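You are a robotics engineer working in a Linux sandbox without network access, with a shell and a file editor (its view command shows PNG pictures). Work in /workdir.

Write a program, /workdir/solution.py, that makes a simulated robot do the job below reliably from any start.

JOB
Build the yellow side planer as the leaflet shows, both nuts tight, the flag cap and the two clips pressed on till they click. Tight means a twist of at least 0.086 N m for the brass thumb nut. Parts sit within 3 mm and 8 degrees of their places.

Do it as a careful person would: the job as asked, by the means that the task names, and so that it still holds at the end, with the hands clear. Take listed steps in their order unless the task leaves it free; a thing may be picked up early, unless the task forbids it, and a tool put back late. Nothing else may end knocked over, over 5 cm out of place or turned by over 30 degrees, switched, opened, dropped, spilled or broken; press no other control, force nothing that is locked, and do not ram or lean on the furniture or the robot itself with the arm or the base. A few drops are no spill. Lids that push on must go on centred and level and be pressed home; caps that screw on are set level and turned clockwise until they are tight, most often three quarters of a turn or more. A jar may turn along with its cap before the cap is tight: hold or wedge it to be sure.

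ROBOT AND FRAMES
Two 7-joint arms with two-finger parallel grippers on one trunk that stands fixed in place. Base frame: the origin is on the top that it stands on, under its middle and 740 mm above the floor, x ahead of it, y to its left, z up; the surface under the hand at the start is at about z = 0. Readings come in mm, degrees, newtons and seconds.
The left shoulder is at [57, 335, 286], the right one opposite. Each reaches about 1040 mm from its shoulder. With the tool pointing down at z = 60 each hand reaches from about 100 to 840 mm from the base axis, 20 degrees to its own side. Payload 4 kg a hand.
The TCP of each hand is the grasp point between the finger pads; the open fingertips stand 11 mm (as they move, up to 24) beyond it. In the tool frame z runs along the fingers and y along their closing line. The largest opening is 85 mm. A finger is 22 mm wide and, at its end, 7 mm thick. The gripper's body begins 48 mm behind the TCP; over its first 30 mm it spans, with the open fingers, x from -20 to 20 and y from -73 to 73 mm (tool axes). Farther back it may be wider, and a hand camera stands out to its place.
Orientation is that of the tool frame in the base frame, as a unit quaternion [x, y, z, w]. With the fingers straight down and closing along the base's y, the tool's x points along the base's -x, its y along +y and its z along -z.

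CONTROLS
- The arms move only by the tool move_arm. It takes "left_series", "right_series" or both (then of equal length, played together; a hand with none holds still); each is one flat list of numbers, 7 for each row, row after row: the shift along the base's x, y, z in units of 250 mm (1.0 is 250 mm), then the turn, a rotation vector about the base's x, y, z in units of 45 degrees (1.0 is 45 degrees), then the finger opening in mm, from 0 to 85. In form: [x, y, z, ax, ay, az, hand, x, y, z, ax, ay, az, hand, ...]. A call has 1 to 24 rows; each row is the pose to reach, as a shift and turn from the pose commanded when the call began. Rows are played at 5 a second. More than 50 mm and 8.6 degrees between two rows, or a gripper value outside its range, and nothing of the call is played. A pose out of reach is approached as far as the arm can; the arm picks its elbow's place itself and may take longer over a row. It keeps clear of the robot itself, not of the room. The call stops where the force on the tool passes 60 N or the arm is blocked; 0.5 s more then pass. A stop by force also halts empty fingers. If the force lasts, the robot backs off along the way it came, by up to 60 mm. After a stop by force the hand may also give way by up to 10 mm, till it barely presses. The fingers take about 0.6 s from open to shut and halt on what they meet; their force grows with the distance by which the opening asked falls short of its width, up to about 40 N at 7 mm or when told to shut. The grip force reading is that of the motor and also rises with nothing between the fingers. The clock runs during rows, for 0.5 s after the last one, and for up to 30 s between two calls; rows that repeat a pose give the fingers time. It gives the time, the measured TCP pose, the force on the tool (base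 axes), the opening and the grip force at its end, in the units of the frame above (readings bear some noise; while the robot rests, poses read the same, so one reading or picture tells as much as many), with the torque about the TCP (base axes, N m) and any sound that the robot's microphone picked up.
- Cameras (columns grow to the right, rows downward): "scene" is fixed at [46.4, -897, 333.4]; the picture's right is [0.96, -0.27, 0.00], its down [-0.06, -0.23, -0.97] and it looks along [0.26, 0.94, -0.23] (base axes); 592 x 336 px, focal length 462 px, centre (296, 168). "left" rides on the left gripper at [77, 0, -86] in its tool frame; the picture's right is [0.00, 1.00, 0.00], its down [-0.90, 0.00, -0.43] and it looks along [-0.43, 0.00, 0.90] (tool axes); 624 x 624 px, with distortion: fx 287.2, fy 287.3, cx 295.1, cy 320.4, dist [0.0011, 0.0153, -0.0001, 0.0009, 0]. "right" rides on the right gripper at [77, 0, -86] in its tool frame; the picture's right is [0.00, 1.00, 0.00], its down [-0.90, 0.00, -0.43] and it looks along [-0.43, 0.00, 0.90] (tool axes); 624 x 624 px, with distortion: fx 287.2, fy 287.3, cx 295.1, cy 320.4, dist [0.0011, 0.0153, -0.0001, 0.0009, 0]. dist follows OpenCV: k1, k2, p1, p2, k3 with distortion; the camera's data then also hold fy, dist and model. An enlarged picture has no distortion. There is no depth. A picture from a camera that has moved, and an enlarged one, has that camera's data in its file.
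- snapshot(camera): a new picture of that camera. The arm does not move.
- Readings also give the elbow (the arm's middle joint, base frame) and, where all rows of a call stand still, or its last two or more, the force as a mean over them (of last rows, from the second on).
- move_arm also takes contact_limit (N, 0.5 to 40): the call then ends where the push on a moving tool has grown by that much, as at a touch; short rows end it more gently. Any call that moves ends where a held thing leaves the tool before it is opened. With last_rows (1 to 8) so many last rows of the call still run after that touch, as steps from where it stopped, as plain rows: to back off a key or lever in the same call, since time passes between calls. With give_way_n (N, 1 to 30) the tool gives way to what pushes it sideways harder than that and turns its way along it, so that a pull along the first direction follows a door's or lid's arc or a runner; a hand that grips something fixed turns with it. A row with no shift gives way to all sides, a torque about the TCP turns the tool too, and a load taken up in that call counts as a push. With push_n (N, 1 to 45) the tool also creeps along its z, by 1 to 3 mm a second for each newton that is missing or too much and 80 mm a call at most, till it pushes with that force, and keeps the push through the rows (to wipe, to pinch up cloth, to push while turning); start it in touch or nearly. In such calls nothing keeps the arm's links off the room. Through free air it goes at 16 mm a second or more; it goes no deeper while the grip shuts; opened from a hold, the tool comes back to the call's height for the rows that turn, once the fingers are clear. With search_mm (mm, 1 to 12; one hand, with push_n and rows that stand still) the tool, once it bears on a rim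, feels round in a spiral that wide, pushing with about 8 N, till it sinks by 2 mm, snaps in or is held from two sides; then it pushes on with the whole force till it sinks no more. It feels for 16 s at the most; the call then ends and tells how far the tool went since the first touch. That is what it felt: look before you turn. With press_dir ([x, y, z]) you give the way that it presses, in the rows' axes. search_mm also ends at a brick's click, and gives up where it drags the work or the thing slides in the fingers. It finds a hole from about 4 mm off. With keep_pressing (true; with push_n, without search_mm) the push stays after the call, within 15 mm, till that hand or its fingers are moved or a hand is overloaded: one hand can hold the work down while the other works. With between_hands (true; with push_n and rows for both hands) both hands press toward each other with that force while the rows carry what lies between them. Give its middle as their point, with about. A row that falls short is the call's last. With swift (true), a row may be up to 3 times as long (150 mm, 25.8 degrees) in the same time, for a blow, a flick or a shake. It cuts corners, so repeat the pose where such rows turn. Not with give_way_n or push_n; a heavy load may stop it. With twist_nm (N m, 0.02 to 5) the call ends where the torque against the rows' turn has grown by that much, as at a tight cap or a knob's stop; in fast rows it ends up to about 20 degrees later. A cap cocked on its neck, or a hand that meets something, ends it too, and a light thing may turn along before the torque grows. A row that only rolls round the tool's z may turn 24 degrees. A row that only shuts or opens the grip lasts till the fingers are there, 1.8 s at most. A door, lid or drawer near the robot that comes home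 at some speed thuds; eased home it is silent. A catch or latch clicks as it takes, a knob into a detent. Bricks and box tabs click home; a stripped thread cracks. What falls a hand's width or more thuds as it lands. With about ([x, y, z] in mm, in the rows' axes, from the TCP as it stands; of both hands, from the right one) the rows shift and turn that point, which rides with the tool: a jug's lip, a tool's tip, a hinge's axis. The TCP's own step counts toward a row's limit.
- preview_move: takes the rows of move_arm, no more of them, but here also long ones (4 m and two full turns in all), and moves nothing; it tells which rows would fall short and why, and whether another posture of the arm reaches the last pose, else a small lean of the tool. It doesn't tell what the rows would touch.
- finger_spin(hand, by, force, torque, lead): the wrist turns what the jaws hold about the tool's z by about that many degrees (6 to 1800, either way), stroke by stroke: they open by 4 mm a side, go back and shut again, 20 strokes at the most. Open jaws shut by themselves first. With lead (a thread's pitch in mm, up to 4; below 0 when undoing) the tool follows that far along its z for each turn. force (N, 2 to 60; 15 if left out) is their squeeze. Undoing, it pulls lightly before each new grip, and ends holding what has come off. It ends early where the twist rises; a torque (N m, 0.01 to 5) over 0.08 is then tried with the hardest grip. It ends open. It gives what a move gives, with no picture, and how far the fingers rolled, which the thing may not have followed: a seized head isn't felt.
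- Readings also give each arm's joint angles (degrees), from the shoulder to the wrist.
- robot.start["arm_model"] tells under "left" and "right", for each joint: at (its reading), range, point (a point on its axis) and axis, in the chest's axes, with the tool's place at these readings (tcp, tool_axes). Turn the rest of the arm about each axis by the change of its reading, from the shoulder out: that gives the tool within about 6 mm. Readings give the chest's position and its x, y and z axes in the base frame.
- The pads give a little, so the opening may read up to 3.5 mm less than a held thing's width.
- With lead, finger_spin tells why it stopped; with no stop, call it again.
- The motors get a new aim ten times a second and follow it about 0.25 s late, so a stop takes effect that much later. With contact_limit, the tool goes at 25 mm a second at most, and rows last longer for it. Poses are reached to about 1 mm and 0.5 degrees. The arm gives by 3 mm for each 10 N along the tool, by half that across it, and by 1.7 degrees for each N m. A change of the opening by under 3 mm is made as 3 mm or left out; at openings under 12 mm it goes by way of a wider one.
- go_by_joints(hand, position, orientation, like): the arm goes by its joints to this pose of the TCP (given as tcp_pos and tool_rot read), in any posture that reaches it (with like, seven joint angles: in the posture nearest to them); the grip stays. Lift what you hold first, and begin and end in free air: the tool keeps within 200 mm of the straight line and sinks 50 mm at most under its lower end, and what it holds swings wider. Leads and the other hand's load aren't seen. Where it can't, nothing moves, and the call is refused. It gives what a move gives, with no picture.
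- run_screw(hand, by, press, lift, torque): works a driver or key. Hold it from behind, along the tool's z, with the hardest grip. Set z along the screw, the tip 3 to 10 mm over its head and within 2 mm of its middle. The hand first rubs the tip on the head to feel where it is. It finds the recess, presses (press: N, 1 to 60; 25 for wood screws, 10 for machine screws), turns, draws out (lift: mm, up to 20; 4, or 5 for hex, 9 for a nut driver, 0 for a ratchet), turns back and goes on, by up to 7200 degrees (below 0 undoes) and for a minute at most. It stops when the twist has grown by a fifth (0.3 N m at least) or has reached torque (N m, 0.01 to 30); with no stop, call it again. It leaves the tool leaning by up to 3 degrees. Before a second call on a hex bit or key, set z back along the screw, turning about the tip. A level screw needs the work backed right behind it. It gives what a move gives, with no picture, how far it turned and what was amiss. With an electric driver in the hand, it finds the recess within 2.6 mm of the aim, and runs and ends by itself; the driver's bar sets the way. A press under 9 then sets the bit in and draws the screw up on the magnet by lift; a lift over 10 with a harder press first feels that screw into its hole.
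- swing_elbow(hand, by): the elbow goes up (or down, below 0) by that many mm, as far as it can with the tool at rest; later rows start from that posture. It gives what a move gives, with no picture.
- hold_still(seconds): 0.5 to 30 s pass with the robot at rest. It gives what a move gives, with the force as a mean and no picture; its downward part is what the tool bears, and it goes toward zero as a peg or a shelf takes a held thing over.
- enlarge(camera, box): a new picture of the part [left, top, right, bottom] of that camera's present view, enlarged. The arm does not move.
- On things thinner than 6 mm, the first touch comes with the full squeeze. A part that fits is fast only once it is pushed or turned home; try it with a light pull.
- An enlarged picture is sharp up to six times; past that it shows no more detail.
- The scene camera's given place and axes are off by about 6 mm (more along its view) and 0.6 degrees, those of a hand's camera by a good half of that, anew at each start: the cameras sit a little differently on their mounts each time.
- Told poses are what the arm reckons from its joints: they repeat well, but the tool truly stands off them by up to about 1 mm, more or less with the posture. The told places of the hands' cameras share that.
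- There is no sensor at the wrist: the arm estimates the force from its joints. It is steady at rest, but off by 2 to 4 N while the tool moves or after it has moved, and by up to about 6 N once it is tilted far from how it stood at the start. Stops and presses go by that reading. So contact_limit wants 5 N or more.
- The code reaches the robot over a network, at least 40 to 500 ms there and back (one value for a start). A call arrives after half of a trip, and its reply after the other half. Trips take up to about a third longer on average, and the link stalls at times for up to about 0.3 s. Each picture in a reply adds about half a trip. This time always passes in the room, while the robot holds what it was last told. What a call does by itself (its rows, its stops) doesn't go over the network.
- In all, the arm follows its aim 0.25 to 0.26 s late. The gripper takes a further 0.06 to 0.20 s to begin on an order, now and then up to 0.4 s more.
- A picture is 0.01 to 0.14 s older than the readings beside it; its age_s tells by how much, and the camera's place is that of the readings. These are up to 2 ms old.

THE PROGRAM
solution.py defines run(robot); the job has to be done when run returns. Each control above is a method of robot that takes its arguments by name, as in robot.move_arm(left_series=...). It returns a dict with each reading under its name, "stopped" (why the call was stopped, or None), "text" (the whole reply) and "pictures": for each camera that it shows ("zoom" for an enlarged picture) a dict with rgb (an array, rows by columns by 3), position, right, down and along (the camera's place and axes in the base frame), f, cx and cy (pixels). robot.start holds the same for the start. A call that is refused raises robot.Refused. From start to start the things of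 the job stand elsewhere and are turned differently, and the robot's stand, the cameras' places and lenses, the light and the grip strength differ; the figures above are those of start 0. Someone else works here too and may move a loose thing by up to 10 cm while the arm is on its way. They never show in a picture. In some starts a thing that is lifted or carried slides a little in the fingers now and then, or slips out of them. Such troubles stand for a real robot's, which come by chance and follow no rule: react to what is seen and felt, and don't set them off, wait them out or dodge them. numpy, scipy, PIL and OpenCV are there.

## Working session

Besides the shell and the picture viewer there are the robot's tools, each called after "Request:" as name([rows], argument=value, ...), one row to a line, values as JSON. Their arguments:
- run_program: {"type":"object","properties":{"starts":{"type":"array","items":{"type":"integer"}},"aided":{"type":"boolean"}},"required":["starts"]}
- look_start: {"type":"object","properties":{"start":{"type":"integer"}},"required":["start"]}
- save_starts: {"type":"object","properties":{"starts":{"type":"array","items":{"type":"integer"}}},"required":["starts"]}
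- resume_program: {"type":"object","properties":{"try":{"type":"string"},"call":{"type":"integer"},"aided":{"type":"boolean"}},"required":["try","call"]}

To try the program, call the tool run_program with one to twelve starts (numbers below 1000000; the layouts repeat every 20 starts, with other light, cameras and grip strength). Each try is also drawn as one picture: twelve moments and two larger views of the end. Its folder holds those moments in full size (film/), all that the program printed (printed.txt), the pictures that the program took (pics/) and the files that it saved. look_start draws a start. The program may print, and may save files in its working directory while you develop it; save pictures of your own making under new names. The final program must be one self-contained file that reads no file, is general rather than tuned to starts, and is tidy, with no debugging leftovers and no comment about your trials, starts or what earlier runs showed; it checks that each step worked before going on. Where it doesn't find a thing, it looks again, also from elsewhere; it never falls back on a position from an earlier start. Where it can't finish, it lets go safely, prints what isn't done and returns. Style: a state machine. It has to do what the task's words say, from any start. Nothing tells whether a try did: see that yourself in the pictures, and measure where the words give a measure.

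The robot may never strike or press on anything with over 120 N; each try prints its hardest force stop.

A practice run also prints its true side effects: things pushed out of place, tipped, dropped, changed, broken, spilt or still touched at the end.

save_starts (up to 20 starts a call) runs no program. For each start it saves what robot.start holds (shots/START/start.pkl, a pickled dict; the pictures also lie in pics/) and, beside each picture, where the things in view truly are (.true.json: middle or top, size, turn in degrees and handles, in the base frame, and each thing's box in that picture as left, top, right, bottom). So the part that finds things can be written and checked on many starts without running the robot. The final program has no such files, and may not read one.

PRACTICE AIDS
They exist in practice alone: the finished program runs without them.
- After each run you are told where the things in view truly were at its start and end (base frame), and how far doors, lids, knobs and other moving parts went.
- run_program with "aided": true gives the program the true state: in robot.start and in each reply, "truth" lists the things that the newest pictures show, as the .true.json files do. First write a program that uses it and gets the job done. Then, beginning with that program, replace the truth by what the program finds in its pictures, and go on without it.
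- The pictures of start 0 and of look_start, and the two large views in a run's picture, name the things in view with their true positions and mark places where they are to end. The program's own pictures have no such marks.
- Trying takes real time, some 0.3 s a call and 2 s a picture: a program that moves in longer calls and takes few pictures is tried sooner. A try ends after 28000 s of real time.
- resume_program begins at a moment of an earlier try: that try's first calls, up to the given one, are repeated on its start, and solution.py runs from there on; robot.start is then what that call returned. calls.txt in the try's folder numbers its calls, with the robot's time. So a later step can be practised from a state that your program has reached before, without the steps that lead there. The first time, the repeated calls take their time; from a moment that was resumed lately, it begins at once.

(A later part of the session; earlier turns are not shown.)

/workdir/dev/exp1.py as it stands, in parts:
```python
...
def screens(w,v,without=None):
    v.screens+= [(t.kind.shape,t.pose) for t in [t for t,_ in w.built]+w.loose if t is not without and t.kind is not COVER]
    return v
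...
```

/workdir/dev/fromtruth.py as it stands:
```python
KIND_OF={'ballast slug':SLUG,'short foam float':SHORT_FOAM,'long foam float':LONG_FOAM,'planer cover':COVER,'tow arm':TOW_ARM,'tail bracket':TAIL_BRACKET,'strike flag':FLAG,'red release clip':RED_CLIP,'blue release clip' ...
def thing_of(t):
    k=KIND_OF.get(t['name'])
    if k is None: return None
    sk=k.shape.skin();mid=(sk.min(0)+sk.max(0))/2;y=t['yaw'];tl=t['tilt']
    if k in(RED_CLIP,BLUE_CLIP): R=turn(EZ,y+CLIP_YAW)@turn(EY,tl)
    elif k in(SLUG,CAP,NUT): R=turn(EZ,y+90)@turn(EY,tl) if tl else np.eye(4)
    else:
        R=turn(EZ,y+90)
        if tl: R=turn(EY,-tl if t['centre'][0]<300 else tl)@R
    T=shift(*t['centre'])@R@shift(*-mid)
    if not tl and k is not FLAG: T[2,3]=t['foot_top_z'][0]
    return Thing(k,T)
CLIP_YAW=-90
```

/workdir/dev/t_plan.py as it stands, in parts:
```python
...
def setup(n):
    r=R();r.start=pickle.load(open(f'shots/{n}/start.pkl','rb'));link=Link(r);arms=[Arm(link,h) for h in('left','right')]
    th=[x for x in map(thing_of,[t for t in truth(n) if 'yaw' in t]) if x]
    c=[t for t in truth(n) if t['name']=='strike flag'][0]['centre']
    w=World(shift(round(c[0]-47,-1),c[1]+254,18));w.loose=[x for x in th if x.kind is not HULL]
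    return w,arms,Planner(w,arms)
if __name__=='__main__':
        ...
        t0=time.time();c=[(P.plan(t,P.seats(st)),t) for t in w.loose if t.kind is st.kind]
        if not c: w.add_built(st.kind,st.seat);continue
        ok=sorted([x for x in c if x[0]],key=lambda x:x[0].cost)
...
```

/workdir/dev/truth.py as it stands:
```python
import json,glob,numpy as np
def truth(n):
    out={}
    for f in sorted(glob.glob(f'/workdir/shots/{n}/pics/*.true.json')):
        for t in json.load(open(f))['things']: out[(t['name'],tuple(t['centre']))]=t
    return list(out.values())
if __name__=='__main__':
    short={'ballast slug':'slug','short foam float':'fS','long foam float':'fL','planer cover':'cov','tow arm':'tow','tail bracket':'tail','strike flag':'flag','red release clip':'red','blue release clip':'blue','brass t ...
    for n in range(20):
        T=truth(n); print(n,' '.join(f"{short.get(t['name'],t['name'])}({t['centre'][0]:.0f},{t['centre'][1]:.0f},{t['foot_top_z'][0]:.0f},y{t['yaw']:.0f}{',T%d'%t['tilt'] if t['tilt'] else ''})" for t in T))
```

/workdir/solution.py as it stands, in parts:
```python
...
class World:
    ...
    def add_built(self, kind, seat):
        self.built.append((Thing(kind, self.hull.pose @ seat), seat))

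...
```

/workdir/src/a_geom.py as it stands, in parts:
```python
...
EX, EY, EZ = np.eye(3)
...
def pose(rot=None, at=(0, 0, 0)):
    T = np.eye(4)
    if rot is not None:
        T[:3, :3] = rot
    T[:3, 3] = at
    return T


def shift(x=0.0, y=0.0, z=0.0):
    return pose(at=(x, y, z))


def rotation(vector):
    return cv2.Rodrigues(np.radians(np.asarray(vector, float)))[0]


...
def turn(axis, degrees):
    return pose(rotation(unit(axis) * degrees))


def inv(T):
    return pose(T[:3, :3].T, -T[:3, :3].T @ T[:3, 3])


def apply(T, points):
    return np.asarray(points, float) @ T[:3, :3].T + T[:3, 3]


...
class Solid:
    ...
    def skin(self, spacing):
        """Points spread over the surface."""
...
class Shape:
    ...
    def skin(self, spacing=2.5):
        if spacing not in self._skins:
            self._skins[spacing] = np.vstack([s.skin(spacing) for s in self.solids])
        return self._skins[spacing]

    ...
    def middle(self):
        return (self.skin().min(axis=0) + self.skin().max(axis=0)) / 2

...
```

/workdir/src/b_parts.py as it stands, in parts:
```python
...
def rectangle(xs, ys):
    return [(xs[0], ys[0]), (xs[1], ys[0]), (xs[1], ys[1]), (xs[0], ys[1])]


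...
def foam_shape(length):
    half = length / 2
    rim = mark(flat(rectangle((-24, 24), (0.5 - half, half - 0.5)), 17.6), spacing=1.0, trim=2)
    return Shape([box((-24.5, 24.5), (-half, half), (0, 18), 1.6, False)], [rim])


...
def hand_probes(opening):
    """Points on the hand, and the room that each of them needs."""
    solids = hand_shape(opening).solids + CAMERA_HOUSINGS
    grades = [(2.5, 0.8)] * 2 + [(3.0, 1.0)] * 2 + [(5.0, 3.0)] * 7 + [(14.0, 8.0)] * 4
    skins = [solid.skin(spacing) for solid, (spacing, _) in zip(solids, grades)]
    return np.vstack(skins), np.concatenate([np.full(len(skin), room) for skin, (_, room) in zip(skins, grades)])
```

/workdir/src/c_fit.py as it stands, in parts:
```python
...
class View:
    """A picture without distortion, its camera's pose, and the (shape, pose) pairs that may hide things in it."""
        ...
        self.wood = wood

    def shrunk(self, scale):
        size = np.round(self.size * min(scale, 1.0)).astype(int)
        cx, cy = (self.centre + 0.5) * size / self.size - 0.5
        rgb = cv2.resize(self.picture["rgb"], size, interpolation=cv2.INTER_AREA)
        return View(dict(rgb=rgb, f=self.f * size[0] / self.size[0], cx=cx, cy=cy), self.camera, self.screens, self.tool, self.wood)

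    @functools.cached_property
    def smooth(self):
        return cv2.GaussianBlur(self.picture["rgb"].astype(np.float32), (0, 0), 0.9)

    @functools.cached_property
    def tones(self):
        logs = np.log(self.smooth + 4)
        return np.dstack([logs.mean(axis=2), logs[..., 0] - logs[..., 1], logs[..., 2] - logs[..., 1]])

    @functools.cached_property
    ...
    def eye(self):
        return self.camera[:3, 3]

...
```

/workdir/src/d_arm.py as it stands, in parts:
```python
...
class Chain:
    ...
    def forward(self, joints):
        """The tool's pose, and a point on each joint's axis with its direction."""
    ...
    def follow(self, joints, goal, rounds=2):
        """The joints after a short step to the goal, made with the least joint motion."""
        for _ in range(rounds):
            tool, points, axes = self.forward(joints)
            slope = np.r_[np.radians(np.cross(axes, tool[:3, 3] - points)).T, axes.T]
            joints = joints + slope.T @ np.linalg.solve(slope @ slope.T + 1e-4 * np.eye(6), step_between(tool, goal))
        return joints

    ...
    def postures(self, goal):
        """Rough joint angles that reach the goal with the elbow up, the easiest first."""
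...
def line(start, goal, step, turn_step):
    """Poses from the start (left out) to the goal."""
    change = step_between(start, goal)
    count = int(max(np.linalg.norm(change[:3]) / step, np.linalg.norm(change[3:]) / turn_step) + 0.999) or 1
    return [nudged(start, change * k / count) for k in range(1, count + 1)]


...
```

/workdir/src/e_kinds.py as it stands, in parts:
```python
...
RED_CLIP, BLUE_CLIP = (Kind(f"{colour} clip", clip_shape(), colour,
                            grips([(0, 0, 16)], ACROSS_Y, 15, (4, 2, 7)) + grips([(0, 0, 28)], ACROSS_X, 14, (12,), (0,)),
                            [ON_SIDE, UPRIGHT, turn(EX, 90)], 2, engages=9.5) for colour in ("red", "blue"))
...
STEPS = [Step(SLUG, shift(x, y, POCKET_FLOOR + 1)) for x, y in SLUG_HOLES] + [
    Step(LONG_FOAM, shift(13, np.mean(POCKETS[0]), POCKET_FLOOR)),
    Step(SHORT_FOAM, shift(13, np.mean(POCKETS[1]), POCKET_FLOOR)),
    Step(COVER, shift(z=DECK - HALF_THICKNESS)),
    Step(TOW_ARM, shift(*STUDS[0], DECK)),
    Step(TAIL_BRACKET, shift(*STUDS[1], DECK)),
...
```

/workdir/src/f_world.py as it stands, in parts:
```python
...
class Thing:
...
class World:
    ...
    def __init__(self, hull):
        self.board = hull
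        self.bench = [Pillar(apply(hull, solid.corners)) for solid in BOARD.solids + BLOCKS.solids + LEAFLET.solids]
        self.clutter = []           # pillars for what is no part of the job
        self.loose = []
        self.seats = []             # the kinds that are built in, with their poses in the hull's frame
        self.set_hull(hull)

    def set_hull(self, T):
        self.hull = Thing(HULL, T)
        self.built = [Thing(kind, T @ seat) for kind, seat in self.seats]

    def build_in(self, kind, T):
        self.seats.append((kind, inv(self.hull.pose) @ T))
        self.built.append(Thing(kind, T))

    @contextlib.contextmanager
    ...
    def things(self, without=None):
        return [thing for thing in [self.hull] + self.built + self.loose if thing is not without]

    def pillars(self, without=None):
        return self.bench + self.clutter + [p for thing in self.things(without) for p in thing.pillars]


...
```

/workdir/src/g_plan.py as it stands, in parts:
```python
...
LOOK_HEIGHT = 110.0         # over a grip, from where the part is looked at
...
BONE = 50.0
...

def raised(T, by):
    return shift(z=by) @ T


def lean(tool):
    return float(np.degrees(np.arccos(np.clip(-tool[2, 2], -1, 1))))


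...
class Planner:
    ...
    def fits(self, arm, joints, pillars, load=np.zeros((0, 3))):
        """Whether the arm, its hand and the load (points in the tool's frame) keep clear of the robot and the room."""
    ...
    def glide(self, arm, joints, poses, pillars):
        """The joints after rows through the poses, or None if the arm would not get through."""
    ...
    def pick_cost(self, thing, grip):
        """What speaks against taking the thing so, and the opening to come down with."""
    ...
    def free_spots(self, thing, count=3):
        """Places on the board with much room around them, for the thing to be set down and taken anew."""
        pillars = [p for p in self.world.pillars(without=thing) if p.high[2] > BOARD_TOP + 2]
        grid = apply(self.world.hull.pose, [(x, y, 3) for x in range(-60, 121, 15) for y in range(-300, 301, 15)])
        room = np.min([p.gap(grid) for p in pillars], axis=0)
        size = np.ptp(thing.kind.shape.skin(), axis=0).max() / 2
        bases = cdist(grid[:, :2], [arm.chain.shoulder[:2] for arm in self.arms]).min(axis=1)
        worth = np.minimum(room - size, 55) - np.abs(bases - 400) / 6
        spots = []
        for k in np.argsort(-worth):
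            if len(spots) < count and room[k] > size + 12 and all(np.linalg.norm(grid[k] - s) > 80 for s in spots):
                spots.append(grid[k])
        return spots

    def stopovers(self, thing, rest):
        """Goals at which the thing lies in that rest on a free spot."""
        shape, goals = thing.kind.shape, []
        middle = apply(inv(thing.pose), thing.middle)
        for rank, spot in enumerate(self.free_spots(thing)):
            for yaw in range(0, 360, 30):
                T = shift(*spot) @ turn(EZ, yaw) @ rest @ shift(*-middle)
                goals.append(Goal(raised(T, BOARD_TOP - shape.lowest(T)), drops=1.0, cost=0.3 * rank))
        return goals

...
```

```bash
cd /workdir && python3 - <<'E'
p='src/b_parts.py';s=open(p).read()
s=s.replace("rectangle((-24, 24), (0.5 - half, half - 0.5)), 17.6)","rectangle((-24.2, 24.2), (0.3 - half, half - 0.3)), 18)")
open(p,'w').write(s)

p='src/c_fit.py';s=open(p).read()
s=s.replace('''    @functools.cached_property
    def smooth(self):''','''    def from_tool(self):
        """The same view in the tool's frame."""
        back = inv(self.tool)
        return View(self.picture, back @ self.camera, [(shape, back @ T) for shape, T in self.screens], np.eye(4), self.wood)

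    @functools.cached_property
    def smooth(self):''')
open(p,'w').write(s)

p='src/f_world.py';s=open(p).read()
s=s.replace('''        self.seats = []             # the kinds that are built in, with their poses in the hull's frame
''','''        self.seats = {}             # for each step that is done, its part's pose in the hull's frame
''')
s=s.replace('''        self.built = [Thing(kind, T @ seat) for kind, seat in self.seats]

    def build_in(self, kind, T):
        self.seats.append((kind, inv(self.hull.pose) @ T))
        self.built.append(Thing(kind, T))
''','''        self.built = {step: Thing(step.kind, T @ seat) for step, seat in self.seats.items()}

    def build_in(self, step, T):
        self.seats[step] = inv(self.hull.pose) @ T
        self.built[step] = Thing(step.kind, T)

    def take_out(self, step):
        del self.seats[step], self.built[step]

    @property
    def todo(self):
        return [step for step in STEPS if step not in self.seats]

    @property
    def missing(self):
        """How many parts of each kind are still needed and not known to lie anywhere."""
        return collections.Counter(step.kind for step in self.todo) - collections.Counter(thing.kind for thing in self.loose)

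    def seat(self, step, near=None):
        """Where the step's part is to end; of the turns in which it looks the same, the one nearest to a pose."""
        seats = [self.hull.pose @ step.seat @ turn(EZ, 360 * k / step.kind.symmetry) for k in range(step.kind.symmetry)]
        return seats[0] if near is None else max(seats, key=lambda T: T[:3, 0] @ near[:3, 0])
''')
s=s.replace("[self.hull] + self.built + self.loose if","[self.hull, *self.built.values(), *self.loose] if")
s=s.replace('''    def pillars(self, without=None):''','''    def screens(self, without=None):
        """The things as they hide others, lowered a little so that they leave what stands on them in view."""
        return [(thing.kind.shape, raised(thing.pose, -1.2)) for thing in self.things(without)]

    def pillars(self, without=None):''')
open(p,'w').write(s)

p='src/g_plan.py';s=open(p).read()
blk='''def raised(T, by):
    return shift(z=by) @ T


'''
s=s.replace(blk,'')
open(p,'w').write(s)
p='src/a_geom.py';s=open(p).read()
s=s.replace("def rotation(vector):",blk+"def rotation(vector):")
open(p,'w').write(s)
E
python3 dev/t_rec.py 23,25,32,36 foam; cat dev/exp1.py | sed -n 60,99p; grep -h "heard" runs/01[01]*/printed.txt | cut -c1-400 | head; grep -h "stopped" runs/0*/printed.txt | sed 's/.*stopped/stopped/' | sed 's/row [0-9]*/row N/' | sort | uniq -c | sort -rn | cut -c1-300
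```

```text
23 short fo short fo [ 0.4 -0.3  0.1] e0.5 w2.31 s0.99 f0.91 v1.00 next 9.00 0.3s 
23 long foa long foa [ 0.1  0.2 -0.2] e0.3 w2.29 s0.98 f0.94 v1.00 next 9.00 0.3s 
25 short fo short fo [ 0.5 -0.4  0.1] e1.0 w2.31 s0.98 f0.96 v1.00 next 0.93 0.4s 
25 long foa long foa [-0.1 -0.5 -0. ] e0.8 w2.31 s0.96 f0.97 v1.00 next 9.00 0.3s 
32 short fo short fo [ 1.1 -0.7  0.1] e1.1 w2.30 s0.96 f0.95 v1.00 next 9.00 0.3s 
32 long foa long foa [ 0.1 -0.9 -0.3] e0.9 w2.33 s0.98 f0.98 v1.00 next 9.00 0.3s 
36 short fo short fo [ 1.7 -0.5  0.2] e1.4 w2.33 s0.98 f0.97 v1.00 next 9.00 0.3s 
36 long foa long foa [ 1.1 -0.4 -0.2] e1.2 w2.33 s0.98 f0.97 v1.00 next 0.95 0.4s 
def verify(w,arm,kind,T):
    v=screens(w,arm.look(apply(T,kind.shape.skin()),12))
    r=fit_shape(kind.shape,T,[v],[1,1,3,2,2,2 if kind.symmetry<9 else .05],2.5);overlay(v,[(kind.shape,r.pose)],'seated')
    print('   seated',step_between(T,r.pose),round(r.support,2),r.count)
def setup(robot):
    link=Link(robot);arms=[Arm(link,h) for h in('left','right')]
    tr=robot.start['truth'];tr=tr['things'] if isinstance(tr,dict) else tr
    th=[x for x in map(thing_of,[t for t in tr if 'yaw' in t]) if x]
    H=[t for t in th if t.kind is HULL][0].pose
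    park(arms[0]);Hr=calibrate(arms[1],H);park(arms[1]);Hl=calibrate(arms[0],H)
    W=Hr.copy();W[2,3]=BOARD_TOP
    for a,h in zip(arms,(Hl,Hr)): a.offset=W[:3,3]-h[:3,3];a.aim=shift(*a.offset)@a.aim
    w=World(W);w.loose=[t for t in th if t.kind is not HULL]
    return w,arms,Planner(w,arms)
def place(w,P,st,plan,held,force=10):
    arm=plan.arm;kind=st.kind
    carry(w,P,plan,held)
    held=inhand(w,arm,kind,held)
    H=refit(w,arm,(kind,held))
    seat=H@inv(w.hull.pose)@plan.goal.pose
    T=seat@inv(held)
    arm.move(raised(T,kind.engages+3),step=8);print('   err above',step_between(raised(T,kind.engages+3),arm.tool))
    hit=arm.feel(raised(T,plan.early-(2 if not plan.early else 0)),force);print('   down',hit,step_between(T,arm.tool))
    return T,seat,held
def release(w,P,st,plan,seat):
    arm=plan.arm
    arm.set_opening(plan.grip.width+8);arm.move(raised(arm.aim,45),step=15);verify(w,arm,st.kind,seat)
    w.add_built(st.kind,inv(w.hull.pose)@plan.goal.pose)
def choose(w,P,st):
    c=[p for p in(P.plan(t,P.seats(st)) for t in w.loose if t.kind is st.kind) if p]
    if not c: print('NO PLAN',st.kind.name);return None
    p=min(c,key=lambda p:p.cost);print('==',st.kind.name,p.arm.name,round(p.cost,1),'lean',round(lean(p.thing.pose@p.grip.tool)),'early',p.early,'open',p.opening);return p
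def run(robot):
    w,arms,P=setup(robot)
    for st in STEPS[:9]:
        plan=choose(w,P,st)
        if not plan: continue
        held=pick(w,P,plan);T,seat,held=place(w,P,st,plan,held);release(w,P,st,plan,seat)
    pickle.dump(dict(hull=w.hull.pose,mounts=[a.mount for a in arms],offsets=[a.offset for a in arms],built=[(t.kind.name,s) for t,s in w.built],loose=[(t.kind.name,t.pose) for t in w.loose]),open('state.pk','wb'))
    for a in arms: park(a)
  #111 t904 move_a16 r {'contact_limit': 30} p[324.9  29.2 121.4] F[-5.7 -0.9 22.3] M[-0.53, -0.11, -0.39] w14.9 g39.8  heard: snap
  #4 t853 move_a3 r  p[337.8 -58.1  83.9] F[-4.  -1.4 25.4] M[-0.43, 0.12, -0.01] w13.6 g40.1  heard: snap
{'stopped': None, 'time': 853.2, 'heard': 'snap', 'pictures': {}}
      8 stopped in row N (right hand): the force on the tool changed by as much as was asked; the commanded pose now lies on the row's line, as far along as the tool got
      4 stopped in row N (left hand): the force on the tool changed by as much as was asked; the commanded pose now lies on the row's line, as far along as the tool got
      3 stopped: the twist at the wrist rose to the torque asked for
      2 stopped: the grip shut on nothing
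      2 stopped': None, 'text': 'every row Nis in reach', 'every row is in reach': '', 'pictures': {}}
      1 stopped': None, 'time': 853.2, 'heard': 'snap', 'pictures': {}}
      1 stopped': 'the twist at the wrist rose to the torque asked for', 'time': 510.5, 'fingers rolled': 2.0, 'strokes': 2, 'pictures': {}}
      1 stopped', 'text', 'time', 'left_tcp_pos', 'left_tool_rot', 'left_ft_force', 'left_moment', 'left_grip_width', 'left_finger_force', 'left_joint angles', 'left_elbow', 'right_tcp_pos', 'right_tool_rot', 'right_ft_force', 'right_moment', 'right_grip_width', 'right_finger_force', 'right_joint an
      1 stopped', 'text', 'taken', 'truth', 'pictures'])
      1 stopped in row N (left hand): the torque grew by the amount asked; the commanded pose is now the measured one
      1 stopped in row N (left hand): the held thing left the tool; the commanded pose is now the measured one
      1 stopped in row N (left hand)', 'pictures', 'arm_model']
```

```bash
cd /workdir && python3 - <<'E'
p='src/g_plan.py';s=open(p).read()
s=s.replace('''        middle = apply(inv(thing.pose), thing.middle)
''','').replace("rest @ shift(*-middle)","rest @ shift(*-shape.middle)")
s=s.replace("        size = np.ptp(thing.kind.shape.skin(), axis=0).max() / 2\n","        size = thing.kind.shape.size / 2\n")
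open(p,'w').write(s)
p='dev/t_plan.py';s=open(p).read()
s=s.replace("w.add_built(st.kind,st.seat)","w.build_in(st,w.seat(st))")
s=s.replace('''    th=[x for x in map(thing_of,[t for t in truth(n) if 'yaw' in t]) if x]
''','''    th=[x for x in map(thing_of,[t for t in truth(n) if 'yaw' in t]) if x]
    if n==10:
        t=[t for t in th if t.kind is BLUE_CLIP][0];th.remove(t);th.append(Thing(BLUE_CLIP,t.pose@turn(EZ,90)))
''')
open(p,'w').write(s)
E
cat > dev/t_why.py <<'E'
from t_plan import *
def why(n,name,at=None,stop=True):
    w,arms,P=setup(n)
    for st in STEPS:
        c=[t for t in w.loose if t.kind is st.kind]
        if st.kind.name==name: break
        if c: w.loose.remove(c[0])
        w.build_in(st,w.seat(st))
    t=min(c,key=lambda t:np.linalg.norm(t.middle[:2]-at)) if at else c[0]
    w.loose=[x for x in w.loose if x is t or x.kind is not t.kind]
    print('==',n,name,t.middle,'axis',t.pose[:3,2])
    log=collections.defaultdict(list);pillars=w.pillars(without=t)
    for g in t.kind.grips:
        pick=t.pose@g.tool
        if not(lean(pick) < 55 and abs(pick[2, 1]) < 0.45 and pick[2, 0] > -0.45): continue
        c=P.pick_cost(t,g)[0];tag=(round(lean(pick)),round(np.degrees(np.arctan2(pick[1,2],pick[0,2]))))
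        if c==np.inf: log['room'].append(tag);continue
        for arm in arms:
            ps=arm.chain.postures(pick)
            if not ps: log[arm.name,'reach'].append(tag);continue
            res=[]
            for _,rough in ps[:3]:
                q=arm.chain.follow(rough,pick,4)
                if not P.fits(arm,q,pillars):
                    bones,balls=arm.chain.bones(q),P.balls[arm];hand=apply(arm.chain.forward(q)[0],hand_probes(40)[0][::12])
                    a=cdist(bones[3:],balls[:,:3])-balls[:,3];B=np.r_[balls,np.c_[bones[:5],np.full(5,BONE)]];b=cdist(hand,B[:,:3])-B[:,3]
                    res.append((('bone',int(a.min(1).argmin()+3),tuple(balls[a.min(0).argmin(),:3].round(-1).astype(int).tolist()),int(a.min()-BONE)//10*10) if a.min()<BONE+15 else ('hand',tuple(B[b.min(0).argmin(),:2].round(-1).astype(int).tolist()),int(b.min())//10*10) if b.min()<10 else 'wall/pillar'))
                elif P.glide(arm,q,line(pick,raised(pick,LOOK_HEIGHT),25,5),pillars) is None: res.append('up')
                else: res=['OK'];break
            log[arm.name,res[0]].append(tag)
    for k,v in sorted(log.items(),key=lambda kv:-len(kv[1])-1000*('OK' in kv[0]))[:9]: print('   ',k,len(v),sorted(set(v))[:9])
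    return w,P,t,st
CASES=[(2,'thumb nut',(112,-255)),(4,'blue clip'),(5,'blue clip'),(6,'flag cap'),(6,'red clip'),(10,'slug',(201,349)),(10,'blue clip'),(11,'blue clip'),(12,'blue clip'),(13,'blue clip'),(15,'flag cap'),(17,'slug',(152,287)),(17,'red clip')]
if __name__=='__main__':
    for c in CASES: why(*c)
E
python3 dev/t_why.py
```

```text
== 2 thumb nut [ 112.   -255.      6.25] axis [0. 0. 1.]
    ('left', 'OK') 49 [(20, -150), (20, -135), (20, -120), (20, -105), (20, -90), (20, -75), (30, -90), (37, -135), (37, -120)]
    ('right', 'OK') 31 [(37, -135), (37, -120), (37, -105), (37, -90), (37, -75), (45, -165), (45, -150), (45, -135), (45, -120)]
    ('right', 'reach') 678 [(0, -165), (0, -150), (0, -135), (0, -120), (0, -105), (0, -90), (0, -75), (0, -60), (0, -45)]
    room 569 [(10, -165), (10, -150), (10, -135), (10, -120), (10, -105), (10, -90), (10, -75), (10, -60), (10, -45)]
    ('left', ('bone', 11, (60, -330, 300), -30)) 100 [(0, -165), (0, -150), (0, -135), (0, -120), (0, -105), (0, -90), (0, -75), (0, -60), (0, -45)]
    ('left', ('bone', 12, (60, -330, 250), 0)) 61 [(10, -165), (10, -150), (10, -135), (10, -120), (10, -105), (10, -90), (10, -75), (10, 180), (20, -45)]
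    ('left', 'reach') 55 [(30, 60), (30, 75), (30, 90), (30, 105), (30, 120), (37, 45), (37, 60), (37, 75), (37, 90)]
    ('left', ('bone', 11, (60, -330, 300), -40)) 44 [(0, -165), (0, -150), (0, -135), (0, -120), (0, -105), (0, -90), (0, -75), (0, -60), (0, -45)]
    ('left', ('bone', 12, (60, -330, 250), -10)) 36 [(10, -75), (10, -60), (10, 165), (10, 180), (20, -30), (20, 135)]
== 4 blue clip [ 193. -380.   16.] axis [-0.8   0.41 -0.44]
    room 53 [(4, 153), (6, -27), (11, 153), (16, -27), (19, 153), (26, -27), (27, 153), (34, 153), (36, -27)]
    ('left', ('bone', 13, (60, -330, 150), -90)) 1 [(46, -27)]
    ('right', 'reach') 1 [(46, -27)]
== 5 blue clip [ 150. -337.    7.] axis [ 0.31  0.95 -0.02]
    room 31 [(1, -108), (9, 72), (11, -108), (19, 72), (21, -108), (29, 72), (31, -108), (36, 72), (38, -108)]
    ('right', 'reach') 23 [(1, -108), (9, 72), (11, -108), (19, 72), (21, -108), (29, 72), (31, -108), (36, 72)]
    ('left', 'reach') 7 [(9, 72), (19, 72), (29, 72), (36, 72)]
    ('left', ('bone', 12, (60, -330, 250), -40)) 4 [(1, -108)]
    ('left', ('bone', 12, (60, -330, 250), -20)) 4 [(11, -108)]
    ('left', ('bone', 12, (60, -330, 250), 10)) 4 [(21, -108)]
    ('left', ('bone', 9, (60, -330, 300), -40)) 3 [(9, 72)]
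    ('left', ('hand', (60, -330), -10)) 1 [(31, -108)]
== 6 flag cap [ 151. -316.    6.] axis [0. 0. 1.]
    ('left', 'OK') 33 [(20, -165), (20, -150), (20, -135), (20, -120), (20, 165), (20, 180), (30, -135), (37, -165), (37, -150)]
    ('right', 'OK') 25 [(37, -165), (37, -150), (37, -135), (37, -120), (37, 180), (45, -165), (45, -150), (45, -135), (45, -120)]
    room 696 [(10, -165), (10, -150), (10, -135), (10, -120), (10, -105), (10, -90), (10, -75), (10, -60), (10, -45)]
    ('right', 'reach') 566 [(0, -165), (0, -150), (0, -135), (0, -120), (0, -105), (0, -90), (0, -75), (0, -60), (0, -45)]
    ('left', 'reach') 92 [(20, 45), (20, 60), (20, 75), (20, 90), (20, 105), (20, 120), (20, 135), (20, 150), (30, 30)]
    ('left', ('bone', 11, (60, -330, 300), -30)) 90 [(0, -165), (0, -150), (0, -135), (0, -120), (0, -105), (0, -90), (0, -75), (0, -60), (0, -45)]
    ('left', ('bone', 12, (60, -330, 250), 0)) 45 [(10, -165), (10, -150), (10, -135), (10, -120), (10, 135), (10, 150), (10, 165), (10, 180), (20, -90)]
    ('left', ('bone', 11, (60, -330, 300), -40)) 36 [(0, -165), (0, -150), (0, -135), (0, -120), (0, -105), (0, -60), (0, -45), (0, -30), (0, -15)]
    ('left', ('bone', 12, (60, -330, 250), -30)) 32 [(0, -15), (0, 0), (0, 15), (0, 30), (0, 45), (0, 60), (0, 75), (0, 90), (10, -75)]
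== 6 red clip [ 193. -249.    8.] axis [-0.89  0.45 -0.03]
    room 54 [(2, -27), (8, 153), (12, -27), (18, 153), (22, -27), (28, 153), (32, -27), (35, 153), (39, -27)]
== 10 slug [201. 349.   9.] axis [0. 0. 1.]
    room 1702 [(0, -165), (0, -150), (0, -135), (0, -120), (0, -105), (0, -90), (0, -75), (0, -60), (0, -45)]
    ('left', 'reach') 26 [(0, 0), (0, 180), (10, 0), (10, 180), (20, 0), (30, 0), (37, 0), (45, 0), (53, 0)]
    ('right', ('bone', 11, (60, 330, 300), -40)) 4 [(10, 0)]
    ('right', ('bone', 13, (60, 330, 150), -90)) 3 [(45, 0)]
    ('right', ('bone', 13, (60, 330, 120), -80)) 3 [(53, 0)]
    ('right', ('bone', 10, (60, 330, 300), -80)) 2 [(20, 0)]
    ('right', ('bone', 10, (60, 330, 300), -90)) 2 [(20, 0)]
    ('right', ('hand', (60, 330), -10)) 2 [(0, 0)]
    ('right', ('bone', 10, (280, 460, 420), 0)) 2 [(10, 180)]
== 10 blue clip [ 199.   -362.99    8.01] axis [-0.98  0.21 -0.03]
== 11 blue clip [ 186. -329.    7.] axis [-0.66  0.75 -0.02]
    room 54 [(1, -49), (9, 131), (11, -49), (19, 131), (21, -49), (29, 131), (31, -49), (36, 131), (38, -49)]
== 12 blue clip [ 142. -378.    7.] axis [ 0.5   0.87 -0.02]
    room 54 [(1, -120), (9, 60), (11, -120), (19, 60), (21, -120), (29, 60), (31, -120), (36, 60), (38, -120)]
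== 13 blue clip [ 185. -378.    7.] axis [ 0.31  0.95 -0.02]
    room 52 [(1, -108), (9, 72), (11, -108), (19, 72), (21, -108), (29, 72), (31, -108), (36, 72), (38, -108)]
    ('left', 'reach') 2 [(19, 72), (29, 72)]
    ('right', 'reach') 2 [(19, 72), (29, 72)]
== 15 flag cap [177. -78.   7.] axis [1.   0.09 0.  ]
    ('left', 'OK') 64 [(0, -130), (0, 5), (10, -175), (10, 5), (20, -175), (20, 5), (30, -175), (30, 5), (37, -175)]
    ('right', 'OK') 43 [(0, -130), (0, 5), (10, -175), (10, 5), (20, -175), (30, -175), (37, -175)]
    room 254 [(15, -85), (15, 95), (18, -119), (18, -51), (18, 61), (18, 129), (20, -175), (20, 5), (25, -140)]
    ('right', 'reach') 23 [(10, 5), (20, 5), (30, 5), (37, 5)]
    ('left', ('bone', 6, (-110, 0, 480), -70)) 2 [(37, 5)]
    ('left', ('bone', 7, (-90, 0, 400), -50)) 2 [(45, 5)]
    ('right', ('bone', 6, (-110, 0, 480), -30)) 2 [(45, 5)]
    ('left', ('bone', 7, (-90, 0, 400), -20)) 2 [(53, 5)]
    ('right', ('bone', 8, (-60, 0, 320), -40)) 2 [(53, 5)]
== 17 slug [152. 287.   9.] axis [0. 0. 1.]
    room 1709 [(0, -165), (0, -150), (0, -135), (0, -120), (0, -105), (0, -90), (0, -75), (0, -60), (0, -45)]
    ('left', 'reach') 19 [(0, 0), (0, 180), (10, 0), (20, 0), (30, 0), (37, 0), (45, 0), (53, 0)]
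    ('right', ('bone', 12, (60, 330, 250), -80)) 4 [(20, 0)]
    ('right', ('bone', 11, (60, 330, 300), -70)) 4 [(10, 0)]
    ('right', ('bone', 12, (60, 330, 250), -30)) 4 [(0, 0), (0, 180)]
    ('right', ('bone', 12, (60, 330, 250), -60)) 2 [(30, 0)]
    ('right', ('bone', 4, (-70, 0, 360), -40)) 2 [(53, 0)]
    ('right', ('bone', 13, (60, 330, 180), -50)) 1 [(37, 0)]
    ('right', ('bone', 13, (60, 330, 150), -60)) 1 [(37, 0)]
== 17 red clip [ 128. -269.    7.] axis [ 0.64 -0.77 -0.02]
    room 31 [(1, 130), (9, -50), (11, 130), (19, -50), (21, 130), (29, -50), (31, 130), (36, -50), (38, 130)]
    ('right', 'reach') 23 [(1, 130), (9, -50), (11, 130), (19, -50), (21, 130), (29, -50), (31, 130), (36, -50)]
    ('left', ('bone', 12, (60, -330, 250), 0)) 8 [(19, -50), (21, 130)]
    ('left', ('bone', 12, (60, -330, 250), -20)) 4 [(9, -50)]
    ('left', ('bone', 11, (60, -330, 300), -30)) 4 [(1, 130)]
    ('left', ('bone', 12, (60, -330, 250), -30)) 4 [(11, 130)]
    ('left', 'reach') 1 [(31, 130)]
    ('left', ('bone', 6, (-110, 0, 480), -40)) 1 [(29, -50)]
    ('left', ('bone', 6, (-110, 0, 480), -60)) 1 [(36, -50)]
```

```bash
cd /workdir && grep -l "left the tool" runs/*/printed.txt | head; grep -h -B3 -A2 "left the tool" runs/0*/printed.txt | cut -c1-250 | head -20; python3 - <<'E'
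import sys;sys.path.insert(0,'/workdir/dev')
from t_plan import *
w,arms,P=setup(0)
for a in arms:
    print(a.chain.limits.T,a.chain.signs,a.chain.shoulder)
    for q in ((30 if a.name=='left' else -55, -8, 0, 98, 0, 90, 0),(30 if a.name=='left' else -55, -8, 0, 75, 0, 100, 0)):
        T,p,_=a.chain.forward(a.chain.signs*q);print(T[:3,3],lean(T),T[:3,0],p[[3,5]])
E
```

```text
runs/005_start0/printed.txt
   base [-0.6  0.5  0.2  0.  -0.  -1.1] 0.98 165
  #82 t172 move_a2 l  p[342.6  26.2  66.6] F[-1.6  0.6  0.2] M[-0.12, -0.19, 0.14] w46.5 g0.8  
   err above [ 0.1  0.5 -0.7  0.2  0.1 -0. ]
  #83 t174 move_a5 l {'contact_limit': 10} p[342.8  25.6  52.9] F[-1.8 -0.7  1.3] M[0.12, -0.18, -0.05] w46.5 g2.0  stopped in row 5 (left hand): the held thing left the tool; the commanded pose is now the measured one
   down True [ 0.3 -0.1 -1.4  0.1  0.1 -0. ]
  #84 t175 move_a1 l  p[342.7  25.7  52.7] F[-1.9 -0.6 -0.8] M[0.14, -0.2, -0.05] w57.7 g0.0  
[[-175. -126. -175.    2. -175. -117. -175.]
 [ 175.  126.  175.  145.  175.  117.  175.]] [-1.  1.  1.  1.  1.  1.  1.] [ 60.1 329.9 285.7]
[282.3  456.7  392.89] 0.0 [ 0.87  0.5  -0.  ] [[  6.71 305.25 702.42]
 [282.2  456.76 702.39]]
[320.96 479.02 523.65] 12.99625134949878 [0.84 0.49 0.22] [[  6.71 305.25 702.42]
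 [260.57 444.28 825.21]]
[[-175. -126. -175.    2. -175. -117. -175.]
 [ 175.  126.  175.  145.  175.  117.  175.]] [ 1.  1. -1.  1. -1.  1. -1.] [  60.1 -330.1  285.7]
[ 208.08 -538.88  392.92] 0.0 [ 0.57 -0.82 -0.  ] [[  22.13 -285.21  702.4 ]
 [ 207.8  -539.01  702.42]]
[ 233.68 -575.42  523.71] 12.994784532900571 [ 0.56 -0.8   0.22] [[  22.13 -285.21  702.4 ]
 [ 193.47 -518.52  825.27]]
```

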